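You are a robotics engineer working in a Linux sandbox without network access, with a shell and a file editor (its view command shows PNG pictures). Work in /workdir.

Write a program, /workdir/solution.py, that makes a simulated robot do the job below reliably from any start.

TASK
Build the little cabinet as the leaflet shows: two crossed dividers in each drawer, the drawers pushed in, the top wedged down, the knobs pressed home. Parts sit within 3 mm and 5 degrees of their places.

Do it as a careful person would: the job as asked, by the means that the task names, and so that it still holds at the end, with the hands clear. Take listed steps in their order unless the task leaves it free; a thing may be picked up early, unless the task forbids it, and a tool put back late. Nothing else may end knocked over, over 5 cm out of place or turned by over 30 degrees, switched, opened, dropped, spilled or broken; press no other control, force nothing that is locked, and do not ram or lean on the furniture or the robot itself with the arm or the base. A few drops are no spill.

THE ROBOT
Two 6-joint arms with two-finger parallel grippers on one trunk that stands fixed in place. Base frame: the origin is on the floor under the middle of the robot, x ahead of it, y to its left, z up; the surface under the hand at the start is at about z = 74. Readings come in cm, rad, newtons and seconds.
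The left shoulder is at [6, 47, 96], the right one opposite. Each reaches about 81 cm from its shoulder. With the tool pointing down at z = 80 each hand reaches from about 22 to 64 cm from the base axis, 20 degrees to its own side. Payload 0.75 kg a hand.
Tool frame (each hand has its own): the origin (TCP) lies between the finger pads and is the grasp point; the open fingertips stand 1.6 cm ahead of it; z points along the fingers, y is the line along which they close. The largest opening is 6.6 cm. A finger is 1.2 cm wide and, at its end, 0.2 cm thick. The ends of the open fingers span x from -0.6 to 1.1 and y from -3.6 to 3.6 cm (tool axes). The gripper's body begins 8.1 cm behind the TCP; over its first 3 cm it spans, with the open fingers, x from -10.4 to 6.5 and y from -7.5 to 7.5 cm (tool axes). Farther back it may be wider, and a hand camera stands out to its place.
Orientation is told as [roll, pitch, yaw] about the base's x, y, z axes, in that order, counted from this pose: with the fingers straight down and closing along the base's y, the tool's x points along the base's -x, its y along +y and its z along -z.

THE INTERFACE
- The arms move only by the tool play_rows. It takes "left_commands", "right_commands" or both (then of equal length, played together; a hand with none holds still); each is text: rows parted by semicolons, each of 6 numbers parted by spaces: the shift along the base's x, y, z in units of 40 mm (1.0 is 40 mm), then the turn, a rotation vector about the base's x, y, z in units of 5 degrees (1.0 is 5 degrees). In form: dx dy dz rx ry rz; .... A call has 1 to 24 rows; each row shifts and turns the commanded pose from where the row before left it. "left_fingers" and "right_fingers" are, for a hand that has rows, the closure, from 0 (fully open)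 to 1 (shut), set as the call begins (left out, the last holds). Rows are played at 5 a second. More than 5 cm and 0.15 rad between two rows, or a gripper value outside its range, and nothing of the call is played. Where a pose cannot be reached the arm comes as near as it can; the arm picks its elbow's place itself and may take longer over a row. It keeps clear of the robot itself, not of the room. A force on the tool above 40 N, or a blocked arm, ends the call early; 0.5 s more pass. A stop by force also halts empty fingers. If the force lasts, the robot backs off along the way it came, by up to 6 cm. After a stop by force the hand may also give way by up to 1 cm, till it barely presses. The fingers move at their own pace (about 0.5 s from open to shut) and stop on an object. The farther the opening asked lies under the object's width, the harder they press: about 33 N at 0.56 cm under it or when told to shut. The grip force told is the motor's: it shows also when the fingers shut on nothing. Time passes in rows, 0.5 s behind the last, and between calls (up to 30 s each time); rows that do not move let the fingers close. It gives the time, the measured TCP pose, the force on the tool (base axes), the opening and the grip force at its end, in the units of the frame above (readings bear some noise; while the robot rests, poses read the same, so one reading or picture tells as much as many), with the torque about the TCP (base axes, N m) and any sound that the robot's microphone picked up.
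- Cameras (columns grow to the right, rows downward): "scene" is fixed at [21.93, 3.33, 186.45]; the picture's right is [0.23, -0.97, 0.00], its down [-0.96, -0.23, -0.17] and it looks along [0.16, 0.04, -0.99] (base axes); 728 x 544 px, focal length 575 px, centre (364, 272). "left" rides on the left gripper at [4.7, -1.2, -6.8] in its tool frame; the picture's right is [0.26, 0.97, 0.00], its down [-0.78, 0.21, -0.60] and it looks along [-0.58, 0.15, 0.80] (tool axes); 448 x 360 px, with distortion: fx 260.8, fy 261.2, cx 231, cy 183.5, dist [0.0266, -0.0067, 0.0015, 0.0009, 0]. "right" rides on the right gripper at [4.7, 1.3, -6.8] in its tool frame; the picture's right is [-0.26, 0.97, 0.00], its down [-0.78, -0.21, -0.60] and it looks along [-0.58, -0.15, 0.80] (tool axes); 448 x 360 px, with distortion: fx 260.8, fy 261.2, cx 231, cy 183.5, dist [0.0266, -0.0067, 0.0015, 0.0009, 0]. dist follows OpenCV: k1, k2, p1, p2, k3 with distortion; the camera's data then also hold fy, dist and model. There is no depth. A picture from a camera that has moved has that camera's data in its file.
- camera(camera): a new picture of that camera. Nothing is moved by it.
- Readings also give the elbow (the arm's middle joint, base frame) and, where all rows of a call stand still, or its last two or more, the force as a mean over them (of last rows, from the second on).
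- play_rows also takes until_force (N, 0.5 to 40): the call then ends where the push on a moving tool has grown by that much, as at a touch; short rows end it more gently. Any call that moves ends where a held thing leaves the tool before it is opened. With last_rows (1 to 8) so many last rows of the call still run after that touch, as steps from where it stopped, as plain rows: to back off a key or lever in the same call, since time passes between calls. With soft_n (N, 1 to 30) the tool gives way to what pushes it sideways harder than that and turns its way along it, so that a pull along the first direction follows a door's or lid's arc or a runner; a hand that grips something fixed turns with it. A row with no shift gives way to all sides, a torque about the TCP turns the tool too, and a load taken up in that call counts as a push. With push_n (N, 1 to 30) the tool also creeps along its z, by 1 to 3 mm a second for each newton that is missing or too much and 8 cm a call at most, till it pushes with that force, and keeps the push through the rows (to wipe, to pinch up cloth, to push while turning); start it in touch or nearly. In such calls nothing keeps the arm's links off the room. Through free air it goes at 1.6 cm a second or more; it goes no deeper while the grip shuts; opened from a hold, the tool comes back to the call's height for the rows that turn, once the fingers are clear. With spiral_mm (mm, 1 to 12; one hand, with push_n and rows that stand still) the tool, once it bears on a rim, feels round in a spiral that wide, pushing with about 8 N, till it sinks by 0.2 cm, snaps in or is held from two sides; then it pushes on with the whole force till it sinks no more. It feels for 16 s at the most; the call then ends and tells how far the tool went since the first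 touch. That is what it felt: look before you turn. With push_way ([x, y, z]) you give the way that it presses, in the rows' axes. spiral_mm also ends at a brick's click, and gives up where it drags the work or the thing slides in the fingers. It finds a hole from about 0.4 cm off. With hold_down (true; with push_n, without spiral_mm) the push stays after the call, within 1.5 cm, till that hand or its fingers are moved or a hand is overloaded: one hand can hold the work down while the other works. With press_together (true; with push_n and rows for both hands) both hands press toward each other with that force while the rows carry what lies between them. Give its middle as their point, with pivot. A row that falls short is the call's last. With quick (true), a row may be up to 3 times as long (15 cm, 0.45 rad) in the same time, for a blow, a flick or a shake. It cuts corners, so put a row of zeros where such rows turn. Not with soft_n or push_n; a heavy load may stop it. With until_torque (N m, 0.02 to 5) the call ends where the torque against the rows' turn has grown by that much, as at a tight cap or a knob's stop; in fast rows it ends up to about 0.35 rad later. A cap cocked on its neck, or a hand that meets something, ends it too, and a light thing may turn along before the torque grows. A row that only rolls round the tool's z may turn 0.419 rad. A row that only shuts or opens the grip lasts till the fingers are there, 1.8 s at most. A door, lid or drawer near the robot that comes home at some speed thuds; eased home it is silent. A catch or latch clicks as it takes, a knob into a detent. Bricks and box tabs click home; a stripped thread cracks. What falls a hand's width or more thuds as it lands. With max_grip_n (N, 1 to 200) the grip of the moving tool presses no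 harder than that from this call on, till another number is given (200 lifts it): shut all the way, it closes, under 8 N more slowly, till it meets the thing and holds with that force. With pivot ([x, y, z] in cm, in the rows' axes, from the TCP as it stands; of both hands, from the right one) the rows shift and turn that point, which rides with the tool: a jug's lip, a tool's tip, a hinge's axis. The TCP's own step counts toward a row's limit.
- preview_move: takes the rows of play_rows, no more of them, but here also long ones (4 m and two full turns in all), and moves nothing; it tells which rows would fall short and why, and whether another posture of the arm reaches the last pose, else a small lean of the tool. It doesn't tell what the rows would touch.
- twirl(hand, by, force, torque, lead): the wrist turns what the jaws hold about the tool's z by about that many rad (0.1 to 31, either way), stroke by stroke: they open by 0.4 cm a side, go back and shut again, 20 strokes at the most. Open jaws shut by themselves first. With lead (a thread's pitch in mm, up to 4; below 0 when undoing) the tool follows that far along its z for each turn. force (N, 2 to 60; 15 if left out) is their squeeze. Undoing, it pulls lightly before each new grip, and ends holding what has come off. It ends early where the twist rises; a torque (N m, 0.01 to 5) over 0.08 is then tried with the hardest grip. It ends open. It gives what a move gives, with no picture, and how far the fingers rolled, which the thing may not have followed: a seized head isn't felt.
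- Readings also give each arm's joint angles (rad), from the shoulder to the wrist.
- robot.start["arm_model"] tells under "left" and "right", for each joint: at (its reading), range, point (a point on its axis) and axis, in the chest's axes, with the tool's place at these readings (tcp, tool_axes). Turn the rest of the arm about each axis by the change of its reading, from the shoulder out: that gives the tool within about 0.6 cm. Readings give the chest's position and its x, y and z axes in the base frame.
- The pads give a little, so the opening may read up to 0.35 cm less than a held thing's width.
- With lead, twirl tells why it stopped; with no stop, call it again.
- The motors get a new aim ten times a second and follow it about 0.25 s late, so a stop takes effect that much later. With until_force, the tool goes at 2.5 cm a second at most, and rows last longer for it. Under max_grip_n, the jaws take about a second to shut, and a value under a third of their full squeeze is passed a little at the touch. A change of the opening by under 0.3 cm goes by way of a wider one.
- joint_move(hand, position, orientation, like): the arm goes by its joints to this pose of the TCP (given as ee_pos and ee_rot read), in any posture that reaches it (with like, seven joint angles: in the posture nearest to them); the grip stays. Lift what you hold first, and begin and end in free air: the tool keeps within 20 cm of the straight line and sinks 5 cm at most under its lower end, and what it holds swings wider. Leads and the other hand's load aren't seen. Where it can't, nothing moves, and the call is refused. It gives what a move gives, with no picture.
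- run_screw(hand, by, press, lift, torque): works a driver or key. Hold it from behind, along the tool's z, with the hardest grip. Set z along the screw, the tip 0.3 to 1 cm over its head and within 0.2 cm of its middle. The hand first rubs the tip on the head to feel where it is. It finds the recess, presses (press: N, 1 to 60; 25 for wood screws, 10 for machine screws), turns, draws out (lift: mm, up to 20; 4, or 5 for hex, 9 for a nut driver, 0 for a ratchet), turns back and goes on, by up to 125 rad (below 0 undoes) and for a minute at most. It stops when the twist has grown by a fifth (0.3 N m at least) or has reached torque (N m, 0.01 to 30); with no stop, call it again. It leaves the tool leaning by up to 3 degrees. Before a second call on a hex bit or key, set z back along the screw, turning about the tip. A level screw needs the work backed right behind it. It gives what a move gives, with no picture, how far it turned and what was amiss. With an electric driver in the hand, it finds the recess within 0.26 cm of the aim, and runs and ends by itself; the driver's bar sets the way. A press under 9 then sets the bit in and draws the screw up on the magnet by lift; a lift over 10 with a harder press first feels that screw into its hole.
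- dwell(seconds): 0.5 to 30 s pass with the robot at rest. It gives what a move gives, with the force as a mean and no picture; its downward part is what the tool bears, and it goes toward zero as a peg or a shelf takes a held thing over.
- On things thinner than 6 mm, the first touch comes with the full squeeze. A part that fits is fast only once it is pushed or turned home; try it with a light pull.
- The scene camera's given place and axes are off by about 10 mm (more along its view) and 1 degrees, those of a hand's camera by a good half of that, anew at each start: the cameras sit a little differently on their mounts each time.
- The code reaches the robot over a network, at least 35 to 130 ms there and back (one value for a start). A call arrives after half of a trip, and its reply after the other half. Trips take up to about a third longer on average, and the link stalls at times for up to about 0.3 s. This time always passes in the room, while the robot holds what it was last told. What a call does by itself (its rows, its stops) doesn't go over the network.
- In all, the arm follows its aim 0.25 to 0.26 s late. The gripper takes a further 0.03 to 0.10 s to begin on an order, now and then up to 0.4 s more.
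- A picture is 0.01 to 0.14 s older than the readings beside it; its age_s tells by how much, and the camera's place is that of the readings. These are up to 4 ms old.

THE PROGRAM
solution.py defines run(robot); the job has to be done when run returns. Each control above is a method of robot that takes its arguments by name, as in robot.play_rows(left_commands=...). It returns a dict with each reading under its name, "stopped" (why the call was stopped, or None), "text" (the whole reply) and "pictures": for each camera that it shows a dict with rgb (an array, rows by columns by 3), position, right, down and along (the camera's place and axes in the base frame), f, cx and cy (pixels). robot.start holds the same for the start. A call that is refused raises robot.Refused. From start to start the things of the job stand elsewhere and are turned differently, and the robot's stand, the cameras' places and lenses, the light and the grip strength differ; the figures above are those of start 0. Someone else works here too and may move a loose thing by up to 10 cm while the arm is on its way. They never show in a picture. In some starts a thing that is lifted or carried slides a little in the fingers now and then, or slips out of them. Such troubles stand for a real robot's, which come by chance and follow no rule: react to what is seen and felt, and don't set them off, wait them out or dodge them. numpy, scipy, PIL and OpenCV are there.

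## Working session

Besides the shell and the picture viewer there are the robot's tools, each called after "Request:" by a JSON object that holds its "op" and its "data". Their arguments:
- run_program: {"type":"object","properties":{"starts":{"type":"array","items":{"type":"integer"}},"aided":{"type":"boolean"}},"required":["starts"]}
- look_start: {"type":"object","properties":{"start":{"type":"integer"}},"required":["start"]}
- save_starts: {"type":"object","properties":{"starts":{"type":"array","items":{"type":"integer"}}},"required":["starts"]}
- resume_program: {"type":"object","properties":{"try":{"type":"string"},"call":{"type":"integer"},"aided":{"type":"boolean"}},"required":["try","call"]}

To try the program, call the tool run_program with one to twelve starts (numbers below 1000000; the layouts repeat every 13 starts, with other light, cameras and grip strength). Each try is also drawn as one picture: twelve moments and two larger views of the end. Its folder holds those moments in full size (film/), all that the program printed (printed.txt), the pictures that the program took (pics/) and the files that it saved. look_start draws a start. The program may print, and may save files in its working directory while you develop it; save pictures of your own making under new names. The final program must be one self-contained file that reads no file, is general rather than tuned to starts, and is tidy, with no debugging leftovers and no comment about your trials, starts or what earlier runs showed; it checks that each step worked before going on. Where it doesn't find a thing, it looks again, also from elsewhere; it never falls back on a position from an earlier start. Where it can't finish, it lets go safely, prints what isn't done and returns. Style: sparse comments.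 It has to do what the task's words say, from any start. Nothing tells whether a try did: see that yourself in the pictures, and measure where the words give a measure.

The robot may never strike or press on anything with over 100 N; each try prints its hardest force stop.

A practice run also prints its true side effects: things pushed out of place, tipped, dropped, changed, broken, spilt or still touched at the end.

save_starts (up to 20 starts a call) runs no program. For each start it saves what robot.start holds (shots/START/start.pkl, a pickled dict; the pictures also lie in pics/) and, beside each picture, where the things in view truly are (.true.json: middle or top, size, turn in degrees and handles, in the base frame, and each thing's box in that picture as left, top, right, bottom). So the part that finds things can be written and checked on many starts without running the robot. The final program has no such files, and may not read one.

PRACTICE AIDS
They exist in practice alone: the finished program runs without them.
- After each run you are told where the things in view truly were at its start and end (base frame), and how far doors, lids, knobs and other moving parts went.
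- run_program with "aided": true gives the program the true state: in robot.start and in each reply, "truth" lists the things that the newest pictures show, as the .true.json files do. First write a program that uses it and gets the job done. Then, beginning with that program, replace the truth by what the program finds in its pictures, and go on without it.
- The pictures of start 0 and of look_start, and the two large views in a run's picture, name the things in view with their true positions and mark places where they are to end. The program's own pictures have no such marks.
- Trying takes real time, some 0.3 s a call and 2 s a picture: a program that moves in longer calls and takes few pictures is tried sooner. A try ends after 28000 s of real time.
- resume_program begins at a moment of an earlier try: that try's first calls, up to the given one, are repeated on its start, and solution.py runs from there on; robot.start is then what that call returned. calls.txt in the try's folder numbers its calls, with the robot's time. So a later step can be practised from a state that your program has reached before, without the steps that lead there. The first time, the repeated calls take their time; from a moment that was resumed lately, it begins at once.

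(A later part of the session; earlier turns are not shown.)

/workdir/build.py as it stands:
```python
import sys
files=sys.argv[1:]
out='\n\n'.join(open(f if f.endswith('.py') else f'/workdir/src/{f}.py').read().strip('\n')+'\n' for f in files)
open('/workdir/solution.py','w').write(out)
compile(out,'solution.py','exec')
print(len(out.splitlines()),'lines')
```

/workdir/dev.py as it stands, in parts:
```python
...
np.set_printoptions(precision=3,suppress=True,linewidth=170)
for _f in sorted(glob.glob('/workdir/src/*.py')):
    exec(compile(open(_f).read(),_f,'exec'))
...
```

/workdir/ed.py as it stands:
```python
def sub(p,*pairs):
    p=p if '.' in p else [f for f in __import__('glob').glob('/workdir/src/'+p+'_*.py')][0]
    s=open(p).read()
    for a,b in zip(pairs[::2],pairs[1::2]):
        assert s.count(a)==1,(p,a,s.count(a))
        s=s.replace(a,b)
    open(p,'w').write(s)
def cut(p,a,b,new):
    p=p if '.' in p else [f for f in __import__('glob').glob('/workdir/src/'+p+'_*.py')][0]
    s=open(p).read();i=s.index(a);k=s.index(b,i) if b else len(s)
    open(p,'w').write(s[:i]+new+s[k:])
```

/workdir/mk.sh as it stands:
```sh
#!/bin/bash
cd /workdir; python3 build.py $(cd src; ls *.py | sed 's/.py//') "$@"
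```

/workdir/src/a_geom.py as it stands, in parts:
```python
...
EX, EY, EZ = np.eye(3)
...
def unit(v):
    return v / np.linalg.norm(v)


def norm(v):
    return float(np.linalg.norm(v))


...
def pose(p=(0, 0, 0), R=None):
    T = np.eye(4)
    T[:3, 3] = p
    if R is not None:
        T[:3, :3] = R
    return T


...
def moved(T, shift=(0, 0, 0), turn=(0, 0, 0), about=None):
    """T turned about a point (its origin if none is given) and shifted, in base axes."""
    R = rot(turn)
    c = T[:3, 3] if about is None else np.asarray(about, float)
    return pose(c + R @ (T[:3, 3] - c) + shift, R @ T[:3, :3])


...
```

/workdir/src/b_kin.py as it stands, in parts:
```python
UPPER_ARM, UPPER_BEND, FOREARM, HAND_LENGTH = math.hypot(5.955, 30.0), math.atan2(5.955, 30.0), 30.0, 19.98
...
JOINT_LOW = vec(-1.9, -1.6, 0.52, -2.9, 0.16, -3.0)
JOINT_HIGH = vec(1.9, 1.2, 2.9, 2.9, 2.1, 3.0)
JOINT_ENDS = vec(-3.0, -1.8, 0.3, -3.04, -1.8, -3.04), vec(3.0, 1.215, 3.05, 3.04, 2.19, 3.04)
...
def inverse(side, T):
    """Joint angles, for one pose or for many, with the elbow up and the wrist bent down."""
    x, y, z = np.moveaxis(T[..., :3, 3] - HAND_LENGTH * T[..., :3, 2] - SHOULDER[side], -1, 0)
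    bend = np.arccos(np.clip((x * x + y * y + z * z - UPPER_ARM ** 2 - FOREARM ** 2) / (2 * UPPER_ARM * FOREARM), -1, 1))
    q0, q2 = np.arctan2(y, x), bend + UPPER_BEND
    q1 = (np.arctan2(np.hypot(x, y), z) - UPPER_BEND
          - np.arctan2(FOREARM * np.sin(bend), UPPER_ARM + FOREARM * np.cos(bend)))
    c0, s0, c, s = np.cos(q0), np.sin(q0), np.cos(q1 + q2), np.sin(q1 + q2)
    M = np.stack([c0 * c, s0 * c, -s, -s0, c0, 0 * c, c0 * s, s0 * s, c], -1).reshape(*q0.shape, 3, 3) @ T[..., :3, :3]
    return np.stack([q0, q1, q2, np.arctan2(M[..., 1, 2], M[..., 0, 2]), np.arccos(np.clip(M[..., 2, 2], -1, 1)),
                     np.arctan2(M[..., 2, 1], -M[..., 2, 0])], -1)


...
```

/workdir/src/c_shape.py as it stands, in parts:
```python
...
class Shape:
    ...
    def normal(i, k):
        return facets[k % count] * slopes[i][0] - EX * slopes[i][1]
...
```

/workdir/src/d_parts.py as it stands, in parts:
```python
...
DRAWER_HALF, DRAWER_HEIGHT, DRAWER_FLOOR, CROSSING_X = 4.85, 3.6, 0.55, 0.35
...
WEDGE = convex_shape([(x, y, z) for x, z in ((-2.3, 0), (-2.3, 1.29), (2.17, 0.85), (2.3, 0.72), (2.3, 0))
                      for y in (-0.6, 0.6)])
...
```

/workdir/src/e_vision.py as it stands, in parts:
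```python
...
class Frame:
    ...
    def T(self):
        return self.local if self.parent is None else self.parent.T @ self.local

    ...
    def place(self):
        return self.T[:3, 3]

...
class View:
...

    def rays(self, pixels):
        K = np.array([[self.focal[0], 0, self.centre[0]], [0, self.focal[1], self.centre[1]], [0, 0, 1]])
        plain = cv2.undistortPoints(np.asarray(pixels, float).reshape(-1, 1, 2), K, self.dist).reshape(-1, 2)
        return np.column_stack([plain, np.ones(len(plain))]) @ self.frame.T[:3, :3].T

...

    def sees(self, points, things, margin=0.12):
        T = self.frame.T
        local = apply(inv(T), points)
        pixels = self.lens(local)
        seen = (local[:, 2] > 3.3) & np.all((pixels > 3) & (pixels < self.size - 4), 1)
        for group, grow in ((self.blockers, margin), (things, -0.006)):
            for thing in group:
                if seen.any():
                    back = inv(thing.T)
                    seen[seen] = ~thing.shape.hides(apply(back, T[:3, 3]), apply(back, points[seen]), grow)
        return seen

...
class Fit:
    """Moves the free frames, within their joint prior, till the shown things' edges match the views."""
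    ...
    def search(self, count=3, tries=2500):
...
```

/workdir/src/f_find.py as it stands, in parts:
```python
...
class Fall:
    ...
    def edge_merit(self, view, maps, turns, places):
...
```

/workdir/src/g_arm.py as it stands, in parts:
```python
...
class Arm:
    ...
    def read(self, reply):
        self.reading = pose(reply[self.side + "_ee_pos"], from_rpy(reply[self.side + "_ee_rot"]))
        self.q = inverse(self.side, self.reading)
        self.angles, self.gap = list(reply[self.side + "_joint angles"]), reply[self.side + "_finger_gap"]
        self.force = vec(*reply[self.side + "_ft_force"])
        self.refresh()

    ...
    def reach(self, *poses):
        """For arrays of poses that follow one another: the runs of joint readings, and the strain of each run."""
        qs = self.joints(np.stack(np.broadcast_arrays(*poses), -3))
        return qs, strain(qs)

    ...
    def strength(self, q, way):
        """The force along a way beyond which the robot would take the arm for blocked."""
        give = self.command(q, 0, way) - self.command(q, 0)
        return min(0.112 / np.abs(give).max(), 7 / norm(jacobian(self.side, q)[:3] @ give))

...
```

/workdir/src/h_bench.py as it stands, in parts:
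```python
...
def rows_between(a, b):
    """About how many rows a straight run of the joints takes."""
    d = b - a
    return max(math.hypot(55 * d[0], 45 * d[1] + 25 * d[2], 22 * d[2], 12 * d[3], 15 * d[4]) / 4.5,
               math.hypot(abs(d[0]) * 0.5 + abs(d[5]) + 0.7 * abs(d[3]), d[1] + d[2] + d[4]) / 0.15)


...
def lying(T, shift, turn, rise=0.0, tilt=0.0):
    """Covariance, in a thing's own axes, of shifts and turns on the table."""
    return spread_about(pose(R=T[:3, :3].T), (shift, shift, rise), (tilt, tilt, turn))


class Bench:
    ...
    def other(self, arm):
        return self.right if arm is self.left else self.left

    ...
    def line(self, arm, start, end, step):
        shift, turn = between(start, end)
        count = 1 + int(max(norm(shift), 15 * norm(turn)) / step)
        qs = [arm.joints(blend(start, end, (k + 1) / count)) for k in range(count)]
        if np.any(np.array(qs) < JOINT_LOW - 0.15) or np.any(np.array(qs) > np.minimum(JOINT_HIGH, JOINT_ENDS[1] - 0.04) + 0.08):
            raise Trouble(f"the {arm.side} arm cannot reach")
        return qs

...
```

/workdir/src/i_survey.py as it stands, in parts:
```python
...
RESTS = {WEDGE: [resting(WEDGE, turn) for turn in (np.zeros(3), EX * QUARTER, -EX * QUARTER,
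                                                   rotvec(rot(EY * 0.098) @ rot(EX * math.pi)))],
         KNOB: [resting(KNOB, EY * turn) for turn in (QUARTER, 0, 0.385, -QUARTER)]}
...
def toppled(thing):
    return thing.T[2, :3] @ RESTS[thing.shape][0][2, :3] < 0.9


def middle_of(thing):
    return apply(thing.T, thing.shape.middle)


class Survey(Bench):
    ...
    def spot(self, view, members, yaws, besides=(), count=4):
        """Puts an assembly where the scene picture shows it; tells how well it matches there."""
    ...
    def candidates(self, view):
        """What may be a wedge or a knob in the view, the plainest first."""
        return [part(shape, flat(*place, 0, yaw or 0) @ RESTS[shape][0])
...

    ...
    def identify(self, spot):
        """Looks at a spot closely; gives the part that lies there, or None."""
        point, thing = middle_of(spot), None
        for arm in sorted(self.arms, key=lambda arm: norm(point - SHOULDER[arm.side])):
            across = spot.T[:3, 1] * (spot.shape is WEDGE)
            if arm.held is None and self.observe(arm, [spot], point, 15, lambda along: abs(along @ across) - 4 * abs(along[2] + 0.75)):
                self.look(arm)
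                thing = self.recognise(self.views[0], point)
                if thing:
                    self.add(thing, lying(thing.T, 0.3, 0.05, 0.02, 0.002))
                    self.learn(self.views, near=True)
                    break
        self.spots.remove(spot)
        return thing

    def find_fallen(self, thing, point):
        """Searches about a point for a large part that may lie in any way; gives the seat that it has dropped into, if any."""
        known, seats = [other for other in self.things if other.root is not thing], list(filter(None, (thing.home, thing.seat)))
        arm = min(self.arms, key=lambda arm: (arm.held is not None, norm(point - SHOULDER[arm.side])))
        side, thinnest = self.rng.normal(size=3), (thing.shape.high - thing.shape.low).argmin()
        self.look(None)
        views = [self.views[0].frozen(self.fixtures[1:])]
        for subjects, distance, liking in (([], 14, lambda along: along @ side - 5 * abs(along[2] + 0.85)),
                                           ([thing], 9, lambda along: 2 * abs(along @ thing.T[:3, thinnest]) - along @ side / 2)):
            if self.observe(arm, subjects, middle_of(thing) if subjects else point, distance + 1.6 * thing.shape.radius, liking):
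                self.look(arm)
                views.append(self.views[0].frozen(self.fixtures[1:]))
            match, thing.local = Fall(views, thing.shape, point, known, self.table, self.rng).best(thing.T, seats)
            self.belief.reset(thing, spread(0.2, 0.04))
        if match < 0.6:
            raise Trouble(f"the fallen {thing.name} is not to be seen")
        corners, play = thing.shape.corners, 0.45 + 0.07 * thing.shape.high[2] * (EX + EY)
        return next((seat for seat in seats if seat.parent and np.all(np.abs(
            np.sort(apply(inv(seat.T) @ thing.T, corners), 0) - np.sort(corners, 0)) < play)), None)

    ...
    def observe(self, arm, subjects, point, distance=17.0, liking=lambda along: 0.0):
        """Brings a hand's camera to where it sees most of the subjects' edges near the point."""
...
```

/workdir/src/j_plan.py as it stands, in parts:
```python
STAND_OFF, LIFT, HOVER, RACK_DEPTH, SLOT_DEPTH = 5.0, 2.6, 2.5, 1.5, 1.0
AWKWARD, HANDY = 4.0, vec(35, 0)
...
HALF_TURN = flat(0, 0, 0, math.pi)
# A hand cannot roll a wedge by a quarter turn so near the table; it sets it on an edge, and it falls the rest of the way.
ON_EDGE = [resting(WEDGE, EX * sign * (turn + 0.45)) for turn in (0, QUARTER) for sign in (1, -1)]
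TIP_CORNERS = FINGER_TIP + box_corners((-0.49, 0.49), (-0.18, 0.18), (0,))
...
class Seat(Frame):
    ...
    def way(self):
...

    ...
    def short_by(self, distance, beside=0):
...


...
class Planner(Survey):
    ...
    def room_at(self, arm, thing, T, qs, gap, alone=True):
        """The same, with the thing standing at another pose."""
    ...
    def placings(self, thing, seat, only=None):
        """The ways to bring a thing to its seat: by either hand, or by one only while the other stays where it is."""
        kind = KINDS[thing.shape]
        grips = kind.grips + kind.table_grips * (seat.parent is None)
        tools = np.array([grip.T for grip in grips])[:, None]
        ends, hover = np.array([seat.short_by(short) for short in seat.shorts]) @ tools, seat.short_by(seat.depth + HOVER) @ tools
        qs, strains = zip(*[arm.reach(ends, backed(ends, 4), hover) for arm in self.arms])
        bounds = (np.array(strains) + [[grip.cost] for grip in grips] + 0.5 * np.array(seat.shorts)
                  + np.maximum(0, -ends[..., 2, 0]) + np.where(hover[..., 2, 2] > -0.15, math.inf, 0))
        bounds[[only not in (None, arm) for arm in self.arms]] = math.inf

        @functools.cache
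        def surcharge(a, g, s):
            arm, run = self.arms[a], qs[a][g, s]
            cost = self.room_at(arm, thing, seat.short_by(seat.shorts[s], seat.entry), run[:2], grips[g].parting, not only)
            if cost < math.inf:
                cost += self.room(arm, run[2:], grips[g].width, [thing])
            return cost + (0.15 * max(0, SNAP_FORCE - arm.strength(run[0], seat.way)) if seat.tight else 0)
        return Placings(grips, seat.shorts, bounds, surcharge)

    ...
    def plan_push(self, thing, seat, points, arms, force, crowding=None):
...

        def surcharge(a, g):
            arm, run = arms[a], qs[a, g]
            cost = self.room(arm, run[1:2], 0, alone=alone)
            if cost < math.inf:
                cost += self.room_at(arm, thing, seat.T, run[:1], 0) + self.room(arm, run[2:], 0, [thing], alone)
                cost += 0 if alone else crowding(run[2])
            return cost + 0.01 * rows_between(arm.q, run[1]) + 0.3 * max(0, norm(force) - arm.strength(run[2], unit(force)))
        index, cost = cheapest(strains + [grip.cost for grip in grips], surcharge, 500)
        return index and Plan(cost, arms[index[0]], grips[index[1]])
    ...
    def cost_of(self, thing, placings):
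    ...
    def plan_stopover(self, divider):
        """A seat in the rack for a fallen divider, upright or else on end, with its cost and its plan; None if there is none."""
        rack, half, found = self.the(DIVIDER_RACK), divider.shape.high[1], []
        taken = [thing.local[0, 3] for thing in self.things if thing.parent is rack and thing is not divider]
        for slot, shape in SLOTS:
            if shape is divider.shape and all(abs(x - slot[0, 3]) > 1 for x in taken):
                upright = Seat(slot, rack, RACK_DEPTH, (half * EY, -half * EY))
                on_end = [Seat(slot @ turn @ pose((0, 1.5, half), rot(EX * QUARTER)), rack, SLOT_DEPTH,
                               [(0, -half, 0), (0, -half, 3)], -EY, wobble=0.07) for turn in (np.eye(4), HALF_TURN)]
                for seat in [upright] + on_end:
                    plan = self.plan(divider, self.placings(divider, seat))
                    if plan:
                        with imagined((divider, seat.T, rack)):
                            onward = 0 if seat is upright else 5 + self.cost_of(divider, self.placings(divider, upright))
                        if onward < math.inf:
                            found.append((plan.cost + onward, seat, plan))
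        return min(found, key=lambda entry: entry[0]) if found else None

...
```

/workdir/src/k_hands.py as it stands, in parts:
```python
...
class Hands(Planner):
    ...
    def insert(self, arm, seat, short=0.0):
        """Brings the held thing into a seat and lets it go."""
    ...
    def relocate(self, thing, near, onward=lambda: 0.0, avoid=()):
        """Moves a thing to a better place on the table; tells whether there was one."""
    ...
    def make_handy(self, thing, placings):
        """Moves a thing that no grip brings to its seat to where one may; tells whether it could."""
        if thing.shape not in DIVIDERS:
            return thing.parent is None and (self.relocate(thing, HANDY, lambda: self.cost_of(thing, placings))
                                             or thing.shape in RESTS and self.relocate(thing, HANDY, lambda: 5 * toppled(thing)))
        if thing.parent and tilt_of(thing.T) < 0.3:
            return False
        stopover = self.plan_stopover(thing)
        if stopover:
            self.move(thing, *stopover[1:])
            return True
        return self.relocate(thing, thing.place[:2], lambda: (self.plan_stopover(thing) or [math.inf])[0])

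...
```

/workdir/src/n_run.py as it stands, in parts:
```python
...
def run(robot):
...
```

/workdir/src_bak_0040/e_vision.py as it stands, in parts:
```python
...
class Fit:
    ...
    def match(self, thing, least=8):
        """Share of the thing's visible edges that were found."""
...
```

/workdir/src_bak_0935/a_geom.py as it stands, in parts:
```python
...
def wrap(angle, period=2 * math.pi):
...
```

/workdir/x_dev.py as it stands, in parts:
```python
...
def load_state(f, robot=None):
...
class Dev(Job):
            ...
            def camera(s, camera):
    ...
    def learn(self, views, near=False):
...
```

```bash
cd /workdir; cat > e97.py <<'E'
from ed import *
import glob, ast, re, textwrap
cut('e', '    def rays(self, pixels):', '    def sees(self, points', '')
sub('h', '''        if np.any(np.array(qs) < JOINT_LOW - 0.15) or np.any(np.array(qs) > np.minimum(JOINT_HIGH, JOINT_ENDS[1] - 0.04) + 0.08):
''', '''        low, high = JOINT_LOW - 0.15, np.minimum(JOINT_HIGH + 0.08, JOINT_ENDS[1] + 0.04)
        if np.any(np.array(qs) < low) or np.any(np.array(qs) > high):
''')
sub('j', '''        ends, hover = np.array([seat.short_by(short) for short in seat.shorts]) @ tools, seat.short_by(seat.depth + HOVER) @ tools
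''', '''        ends = np.array([seat.short_by(short) for short in seat.shorts]) @ tools
        hover = seat.short_by(seat.depth + HOVER) @ tools
''', '''# A hand cannot roll a wedge by a quarter turn so near the table; it sets it on an edge, and it falls the rest of the way.
''', '''# So near the table a hand cannot roll a wedge by a quarter turn; set on an edge, it tips the rest of the way.
''', '''            return cost + 0.01 * rows_between(arm.q, run[1]) + 0.3 * max(0, norm(force) - arm.strength(run[2], unit(force)))
''', '''            weakness = max(0, norm(force) - arm.strength(run[2], unit(force)))
            return cost + 0.01 * rows_between(arm.q, run[1]) + 0.3 * weakness
''', '''                            onward = 0 if seat is upright else 5 + self.cost_of(divider, self.placings(divider, upright))
''', '''                            onward = seat is not upright and 5 + self.cost_of(divider, self.placings(divider, upright))
''')
sub('i', '''        known, seats = [other for other in self.things if other.root is not thing], list(filter(None, (thing.home, thing.seat)))
''', '''        known = [other for other in self.things if other.root is not thing]
        seats = list(filter(None, (thing.home, thing.seat)))
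''', '''            across = spot.T[:3, 1] * (spot.shape is WEDGE)
            if arm.held is None and self.observe(arm, [spot], point, 15, lambda along: abs(along @ across) - 4 * abs(along[2] + 0.75)):
''', '''            if arm.held is None and self.observe(arm, [spot], point, 15, liking):
''', '''        point, thing = middle_of(spot), None
''', '''        point, across, thing = middle_of(spot), spot.T[:3, 1] * (spot.shape is WEDGE), None

        def liking(along):
            return abs(along @ across) - 4 * abs(along[2] + 0.75)
''', '''        for subjects, distance, liking in (([], 14, lambda along: along @ side - 5 * abs(along[2] + 0.85)),
                                           ([thing], 9, lambda along: 2 * abs(along @ thing.T[:3, thinnest]) - along @ side / 2)):
            if self.observe(arm, subjects, middle_of(thing) if subjects else point, distance + 1.6 * thing.shape.radius, liking):
''', '''        for subjects, distance, liking in (
                ([], 14, lambda along: along @ side - 5 * abs(along[2] + 0.85)),
                ([thing], 9, lambda along: 2 * abs(along @ thing.T[:3, thinnest]) - along @ side / 2)):
            target = middle_of(thing) if subjects else point
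            if self.observe(arm, subjects, target, distance + 1.6 * thing.shape.radius, liking):
''')
sub('k', '''            return thing.parent is None and (self.relocate(thing, HANDY, lambda: self.cost_of(thing, placings))
                                             or thing.shape in RESTS and self.relocate(thing, HANDY, lambda: 5 * toppled(thing)))
''', '''            return thing.parent is None and (
                self.relocate(thing, HANDY, lambda: self.cost_of(thing, placings))
                or thing.shape in RESTS and self.relocate(thing, HANDY, lambda: 5 * toppled(thing)))
''')
for f in sorted(glob.glob('src/*.py')):
    src = open(f).read(); out = []; stack = []
    todo = src.split('\n'); indoc = False
    while todo:
        l = todo.pop(0); st = l.strip(); ind = len(l) - len(l.lstrip())
        if st.startswith('"""') or indoc:
            indoc = (st.count('"""') == 1) != indoc
            out += textwrap.wrap(st, 120, initial_indent=' ' * ind, subsequent_indent=' ' * ind) if len(l) > 120 else [l]; continue
        if st.startswith('#'): out.append(l); continue
        s2 = list(stack); opts = []; q = None
        for i, c in enumerate(l):
            if q: q = None if c == q else q; continue
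            if c in '"\'': q = c
            elif c in '([{': s2.append(i + 1)
            elif c in ')]}': s2.pop()
            elif c == ' ' and s2 and ind < i <= 120 and i > s2[-1] + 3:
                kind = 0 if l[i:].startswith(' for ') else 0.3 if l[i - 1] == ',' and not re.search(r'for [\w, ]+,$', l[:i]) else 0.2 if re.match(r' (if|and|or) ', l[i:]) else 0.6 if re.match(r' [+*/-] ', l[i:]) else None
                if kind is not None and s2[-1] + len(l) - i - 1 <= 120: opts.append((len(s2) + kind - i / 150, i, s2[-1], list(s2)))
        if len(l) > 120 and opts:
            _, i, col, stack = min(opts); out.append(l[:i]); todo.insert(0, ' ' * col + l[i + 1:])
            print(l[:i] + '\n' + todo[0])
        else:
            if len(l) > 120: print('LEFT', f, l)
            out.append(l); stack = s2
    new = '\n'.join(out)
    strip = lambda s: re.sub(r'(\\n|\s)+', ' ', ast.dump(ast.parse(s)))
    assert strip(new) == strip(src), f
    open(f, 'w').write(new)
E
python3 e97.py; ./mk.sh; cat v/mall.txt
```

```text
    bend = np.arccos(np.clip((x * x + y * y + z * z - UPPER_ARM ** 2 - FOREARM ** 2) / (2 * UPPER_ARM * FOREARM), -1,
                             1))
               (slot[0, 3] + vec(-0.38, 0.38), vec(-1, 1) * (shape.high[1] + 0.15), (0.6, 2))
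                                                                        for slot, shape in SLOTS])}
PALM = Shape(pieces=[box_corners((-3.3, 1.9), (-7.5, 7.5), (-10.5, -7.6)),
                     box_corners((-3.6, 1.6), (-3, 3), (-22, -10)),
                     box_corners((-10.4, -3), (-2.4, 2.4), (-15.5, -8.1)),
                     box_corners((1.9, 6.5), (-2.6, 2.6), (-10, -6.4))])
        hit = (np.clip((strength - 1.5) / 5, 0, 1)
               * np.exp(-0.5 * ((offsets - (J @ twist)[:, None]) / 0.7) ** 2)).max(1)
    bare = cv2.erode(np.uint8(redness(view.image) < np.percentile(redness(image)[table & shown], 35) + 0.04),
                     np.ones((5, 5)))
        places = self.point + rng.standard_t(2, (count, 3)).clip(-8, 8) * (2 + 0.3
                                                                           * shape.radius) - turns @ shape.middle
                self.edge_merit(view, own, *flock) / scale for view, own, scale in zip(self.views, maps, self.scales)),
                                                               *flock)
            spin, shift = self.rng.normal(0, blur,
                                          (2, len(parents), 3)) * (self.rng.uniform(size=(2, len(parents), 3)) < 0.5)
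        Fit(self.views, [thing], self.things + [thing], [thing],
            spread_about(pose(seat.lead), 0.15, 0.06)).search(3, 1500)
            results += [self.polished(moved(T @ flip, *self.rng.normal(0, 0.02 * count, (2, 3)) * [[1], [0.6]],
                                            apply(T, middle)))
        for mass, place, last in ((1.19, points[2], 1), (1.05, apply(T, (-1.2, 0, -10.2)), 5),
                                  (self.load, T[:3, 3], 5)):
                yield kept([arm.solve(moved(T, way)) for T in poses
                            for way in self.rng.normal(5 * EZ, 4, (count // 2, 3))]
                           + list(self.rng.normal(mixed - vec(0, 0.35, 0, 0, 0, 0),
                                                  vec(0.35, 0.3, 0.3, 0.2, 0.3, 0.2))))
                if share < limit and thing.parent is None and thing.shape not in (*RESTS, *BOARDS)
                and thing not in self.lost]
        return all([self.find_again(self.views[0], thing, matches[thing]) > 0.55
                    for thing in self.astray(matches, 0.7)])
                    fit = Fit([view], [thing], self.things + [thing], [thing], lying(thing.T, 0.6, 0.15, 0.05, 0.015),
                              2.5)
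        options = [(0.5 * strain(q[None]) + 0.02 * rows_between(arm.q, q) - liking(camera[:3, 2]) + extra, q,
                    camera[:3, 3])
                   for scale, extra in ((1, 0), (1.4, 0.5), (2, 1.5))
                   for q, camera in self.vantages(arm, point, scale * distance)]
    return (fan([(0, -y, 2.4), (0, y, 2.4)], EX, 0.6, 50)
            + fan([(0, -y, 0.6), (0, y, 0.6)], EX, 0.6, 50, cost=1, down=EZ)
            + [grip for end in (-1, 1)
               for grip in fan([(0, end * (half - 0.5), 1.5)], EX, 0.6, 40, cost=1, down=-end * EY)
    BACK: Kind(0.065,
               [grip for y in (0, -1.5, 1.5, -3, 3) for grip in fan([(0, y, 12.1)], EX, 0.6, 70, cost=0.1 * y * y)],
            cost = self.room_at(arm, thing, seat.short_by(seat.shorts[s], seat.entry), run[:2], grips[g].parting,
                                not only)
        qs, strains = map(np.array,
                          zip(*[arm.reach(seat.short_by(0.5) @ tools, thing.T @ pose(-1.5 * seat.own_way) @ tools,
        easiest = self.plan(thing, Placings(grips, (0.0,), np.tile([[grip.cost] for grip in grips], (2, 1, 1)),
                                            lambda *_: 0.0))
            poses = [moved(thing.T, share * length * way)
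                     for share in np.linspace(0, 1, 5)] + [moved(lowered, length * way)]
                    sweeps.append((cost + 4 - end * thing.T[:3, 0] @ way, pose(on_top), pose(on_top + length * way),
                                   2.5))
        turns = [tool_axes(self.rng.normal(heading, 0.7), *self.rng.uniform(0, (0.9, 2 * math.pi)))
                 for heading in headings * 400]
        if not self.observe(self.other(arm), [arm.held, seat.parent], point,
                            liking=lambda along: -2 * abs(along @ own)):
        self.follow(arm, [arm.joints(self.carrying(arm, seat.short_by(seat.depth - 0.3, beside)))] * 4,
                    force=4 * seat.way)
    return Seat(flat(CROSSING_X, 0, DRAWER_FLOOR, QUARTER * (shape is SHORT_DIVIDER)), drawer,
                DRAWER_HEIGHT - DRAWER_FLOOR,
    return Seat(flat(0, sign * (SIDE_Y + 0.3), SIDE_HEIGHT + TOP_THICKNESS, -sign * QUARTER), foot, 2.6,
                [(2.3, 0, 0.4)], EX,
    return Seat(pose((-DRAWER_HALF, 0, HOLE_HEIGHT)), drawer, PEG_LENGTH, [PEG_LENGTH * EX], EX, wobble=0.06,
                tight=True)
                + [(f"{name} knob", self.set_knob, k) for k, name in enumerate(levels)]
                + [("last check", self.look_over)])
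3064 lines
```

```bash
cd /workdir; cat > e98.py <<'E'
from ed import *
import re
def fix(letter, start, end, new): cut(letter, start, end, new)
fix('b', '    bend = np.arccos', '    q0, q2 =', '''    spare = x * x + y * y + z * z - UPPER_ARM ** 2 - FOREARM ** 2
    bend = np.arccos(np.clip(spare / (2 * UPPER_ARM * FOREARM), -1, 1))
''')
sub('d', '''
                                                                        for slot''', '''
               for slot''')
sub('f', '''        places = self.point + rng.standard_t(2, (count, 3)).clip(-8, 8) * (2 + 0.3
                                                                           * shape.radius) - turns @ shape.middle
''', '''        scatter = rng.standard_t(2, (count, 3)).clip(-8, 8) * (2 + 0.3 * shape.radius)
        places = self.point + scatter - turns @ shape.middle
''', '''                self.edge_merit(view, own, *flock) / scale for view, own, scale in zip(self.views, maps, self.scales)),
                                                               *flock)
''', '''                self.edge_merit(view, own, *flock) / scale
                for view, own, scale in zip(self.views, maps, self.scales)), *flock)
''', '''            spin, shift = self.rng.normal(0, blur,
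                                          (2, len(parents), 3)) * (self.rng.uniform(size=(2, len(parents), 3)) < 0.5)
''', '''            size = 2, len(parents), 3
            spin, shift = self.rng.normal(0, blur, size) * (self.rng.uniform(size=size) < 0.5)
''')
sub('i', '''                    fit = Fit([view], [thing], self.things + [thing], [thing], lying(thing.T, 0.6, 0.15, 0.05, 0.015),
                              2.5)
''', '''                    prior = lying(thing.T, 0.6, 0.15, 0.05, 0.015)
                    fit = Fit([view], [thing], self.things + [thing], [thing], prior, 2.5)
''', '''+ extra, q,
                    camera[:3, 3])
                   for scale, extra in ((1, 0), (1.4, 0.5), (2, 1.5))
''', '''+ extra,
                    q, camera[:3, 3]) for scale, extra in ((1, 0), (1.4, 0.5), (2, 1.5))
''')
sub('j', '''            cost = self.room_at(arm, thing, seat.short_by(seat.shorts[s], seat.entry), run[:2], grips[g].parting,
                                not only)
''', '''            end = seat.short_by(seat.shorts[s], seat.entry)
            cost = self.room_at(arm, thing, end, run[:2], grips[g].parting, not only)
''', '''            poses = [moved(thing.T, share * length * way)
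                     for share in np.linspace(0, 1, 5)] + [moved(lowered, length * way)]
''', '''            poses = [moved(thing.T, share * length * way) for share in np.linspace(0, 1, 5)]
            poses.append(moved(lowered, length * way))
''', '''                    sweeps.append((cost + 4 - end * thing.T[:3, 0] @ way, pose(on_top), pose(on_top + length * way),
                                   2.5))
''', '''                    sweeps.append((cost + 4 - on_top @ way, pose(on_top), pose(on_top + length * way), 2.5))
''')
fix('j', '''        qs, strains = map(np.array,
                          zip(*[arm.reach(seat.short_by(0.5)''', '''
        def surcharge(a, g):''', '''        stages = seat.short_by(0.5) @ tools, thing.T @ pose(-1.5 * seat.own_way) @ tools, seat.short_by(-0.3) @ tools
        qs, strains = map(np.array, zip(*[arm.reach(*stages) for arm in arms]))
''')
sub('m', '''                DRAWER_HEIGHT - DRAWER_FLOOR,
                (shape''', '''                DRAWER_HEIGHT - DRAWER_FLOOR, (shape''', '''                [(2.3, 0, 0.4)], EX,
                (0.15''', '''                [(2.3, 0, 0.4)], EX, (0.15''')
E
python3 e98.py; ./mk.sh; grep -n "def plan_push" -A22 src/j_plan.py; awk 'length>120{print FILENAME":"FNR}' src/*.py; cat v/mall.txt; cat > t91.py <<'E'
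exec(open('dev.py').read())
for d in sorted(glob.glob('runs/045_*')):
    out=[]
    for n in range(4,13):
        j=load_state(f'{d}/k{n:03d}.pkl'); 
        if n==4:
            b=load_state(glob.glob(d+'/cp_*_begin.pkl')[0]); known=[middle_of(s) for s in b.spots]
        v=j.views[0]
        if v.frame is j.scene_camera: continue
        j.__class__=Job; j.learn(j.views); j.table=b.table
        out+=['%s(%.0f,%.0f)'%(s.name[0],*s.place[:2]) for s in j.candidates(v)[:4] if all(norm(middle_of(s)-p)>3 for p in known)]
    print(d[5:],[tuple(p[:2].round().astype(int).tolist()) for p in known],'new',*out)
E
grep -c load_state dev.py; OMP_NUM_THREADS=1 timeout 300 python3 t91.py
```

```text
3059 lines
219:    def plan_push(self, thing, seat, points, arms, force, crowding=None):
220-        """The hand and its pose for pushing the thing home at one of the points, with a force; None if there is none.
221-        If the other hand is to stay at work, `crowding` tells what a posture costs on that account."""
222-        grips, alone = [grip for point in points for grip in pushes(point, seat.own_way)], crowding is None
223-        tools = np.array([grip.T for grip in grips])
224-        stages = seat.short_by(0.5) @ tools, thing.T @ pose(-1.5 * seat.own_way) @ tools, seat.short_by(-0.3) @ tools
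225-        qs, strains = map(np.array, zip(*[arm.reach(*stages) for arm in arms]))
226-
227-        def surcharge(a, g):
228-            arm, run = arms[a], qs[a, g]
229-            cost = self.room(arm, run[1:2], 0, alone=alone)
230-            if cost < math.inf:
231-                cost += self.room_at(arm, thing, seat.T, run[:1], 0) + self.room(arm, run[2:], 0, [thing], alone)
232-                cost += 0 if alone else crowding(run[2])
233-            weakness = max(0, norm(force) - arm.strength(run[2], unit(force)))
234-            return cost + 0.01 * rows_between(arm.q, run[1]) + 0.3 * weakness
235-        index, cost = cheapest(strains + [grip.cost for grip in grips], surcharge, 500)
236-        return index and Plan(cost, arms[index[0]], grips[index[1]])
237-
238-    def gaps_at(self, shape, poses, things):
239-        """The least distance of a shape from the things, at each pose."""
240-        points = shape.skin(1.2)
241-        cloud = np.array([apply(T, points) for T in poses])
0
045_start103 [(35, -32), (64, -34), (60, -25), (67, -21), (48, -34)] new w(30,8) w(29,22) k(84,10) w(83,12) w(64,40)
045_start112 [(24, -4), (40, -43), (38, -48), (32, -53), (24, -45)] new w(52,26) w(29,29) k(31,29) w(28,29) w(54,26)
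045_start31 [(65, -20), (63, -4), (59, 6), (50, -25)] new k(56,-23)
045_start40 [(51, -44), (50, -31), (55, -38), (73, -23), (32, -33)] new
045_start42 [(54, -38), (67, -10), (62, -32), (30, -48), (39, -39)] new k(88,-9) w(84,-8) k(32,-46) k(62,32)
045_start45 [(35, -47), (45, -43), (39, -40), (62, -37), (26, -44)] new w(77,-6)
045_start52 [(36, -42), (54, -29), (40, 15), (51, -22), (48, -36)] new w(80,3) w(80,0) w(78,3) k(77,4)
045_start54 [(62, 11), (44, -24), (59, -34), (51, -42), (62, -24)] new
045_start56 [(49, -32), (34, -36), (65, -19), (72, -30), (27, 67)] new w(56,5) k(24,-8) w(58,6) w(70,5) w(34,-39) w(24,17) w(24,23)
045_start59 [(70, -34), (63, -42), (48, -46), (44, -46), (57, -33)] new
045_start61 [(43, -33), (33, -47), (42, -40), (66, -28), (47, -49)] new k(29,31)
045_start62 [(49, -31), (32, -40), (38, -44), (28, -33), (64, -19)] new
```

```bash
cd /workdir; for i in $(seq 50); do pgrep -f mock.py >/dev/null || break; sleep 5; done; cat v/mall.txt | cut -c1-400; ./mk.sh; cp solution.py final_1350.py
```

```text
4 site [42.  8.] 0 sim 914 cpu 83 wedge:l4.3 foot:l1.2 lefts:l1.7 right:r0.6 back:r2.2 back:l0.7 longd:l1.0 short:l0.9 drawe:l2.9 pushd:l2.0 drawe:l2.0 pushd:l1.2 drawe:l2.0 pushd:l0.8 top:r0.9 wedge:l1.8 pushw:l1.3 wedge:r2.0 pushw:r1.4 knob:r2.9 pusht:l4.0 F:r16.4 pushk:l1.3 pusht:r6.9 F:l24.2 knob:r2.6 pusht:l0.8 F:r16.0 pushk:l1.0 pusht:r5.8 F:l23.9 knob:r2.4 pusht:l4.2 F:r15.9 pushk:l0.9 push
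9 site [44.  3.] -10 sim 967 cpu 99 foot:l1.3 lefts:r1.2 right:r0.5 back:r2.3 longd:l1.0 short:l0.9 drawe:l2.9 pushd:l0.8 drawe:l2.0 pushd:l0.7 drawe:l1.2 drawe:l2.0 pushd:l0.7 top:r0.7 wedge:r2.0 wedge:l1.9 pushw:l1.3 wedge:r1.7 pushw:r1.3 knob:r2.8 pusht:l4.8 F:r16.6 pushk:l1.0 pusht:r4.3 F:l25.4 knob:r2.4 pusht:l7.7 F:r15.3 pushk:l0.8 pusht:r4.8 F:l25.4 knob:r2.0 pusht:l5.2 F:r16.4 pushk:l0.8 p
12 site [42. 12.] -10 sim 944 cpu 111 foot:l1.4 lefts:l2.3 right:r0.9 back:r2.3 back:l0.6 drawe:l0.7 longd:l1.7 short:l1.3 drawe:l2.9 pushd:l2.0 drawe:l2.0 pushd:l1.2 drawe:l2.1 pushd:l0.8 top:r1.9 wedge:r2.4 wedge:l1.9 pushw:l1.3 wedge:r2.2 pushw:r1.4 knob:r0.8 knob:l1.9 pusht:r8.2 F:l33.1 knob:r3.6 pusht:l1.6 F:r12.9 pushk:l1.2 pusht:r7.4 F:l33.1 knob:r3.0 pusht:l1.7 F:r12.9 pushk:l0.8 pusht:r7.
2 site [44.  7.] 0 sim 956 cpu 110 wedge:l2.9 foot:l1.2 lefts:l1.7 right:r0.7 back:r2.2 back:l1.1 longd:l1.2 short:l1.1 drawe:l2.9 pushd:l1.0 drawe:l2.1 pushd:l0.7 drawe:l2.0 pushd:l0.7 top:r1.0 wedge:l2.3 pushw:l1.3 wedge:r3.3 wedge:r2.2 pushw:r1.3 knob:r2.8 pusht:l4.2 F:r16.6 pushk:l1.1 pusht:r5.3 F:l23.3 knob:r2.4 pusht:l7.0 F:r15.3 pushk:l1.0 pusht:r5.9 F:l23.3 knob:r2.0 pusht:l4.9 F:r16.5 pus
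7 site [44.  3.] -10 sim 935 cpu 76 foot:l1.3 lefts:r1.3 right:r0.6 back:r2.4 drawe:l0.9 longd:l1.7 short:l1.7 drawe:l2.9 pushd:l1.0 drawe:l2.0 pushd:l0.7 drawe:l2.2 pushd:l0.8 top:r0.7 wedge:r2.5 wedge:l2.2 pushw:l1.3 wedge:r1.7 pushw:r1.3 knob:r2.8 pusht:l4.7 F:r16.6 pushk:l1.1 pusht:r4.2 F:l25.4 knob:r2.6 pusht:l7.5 F:r15.3 pushk:l0.8 pusht:r4.7 F:l25.4 knob:r2.0 pusht:l5.0 F:r16.4 pushk:l0.8 p
10 site [49.  8.] 0 sim 921 cpu 69 foot:l1.3 lefts:l1.7 right:r0.9 back:r2.0 back:l2.4 longd:l1.7 short:l1.2 drawe:l2.9 pushd:l0.8 drawe:l2.1 pushd:l0.8 drawe:l2.1 pushd:l0.7 top:l0.8 wedge:r1.6 wedge:l1.8 pushw:l1.3 wedge:r3.4 pushw:r1.3 knob:r2.4 pusht:l3.9 F:r15.3 pushk:l0.8 pusht:r7.2 F:l23.9 knob:r2.4 pusht:l3.3 F:r15.2 pushk:l0.8 pusht:r6.7 F:l24.1 knob:r2.3 pusht:l3.8 F:r15.5 pushk:l0.8 pus
3059 lines
```

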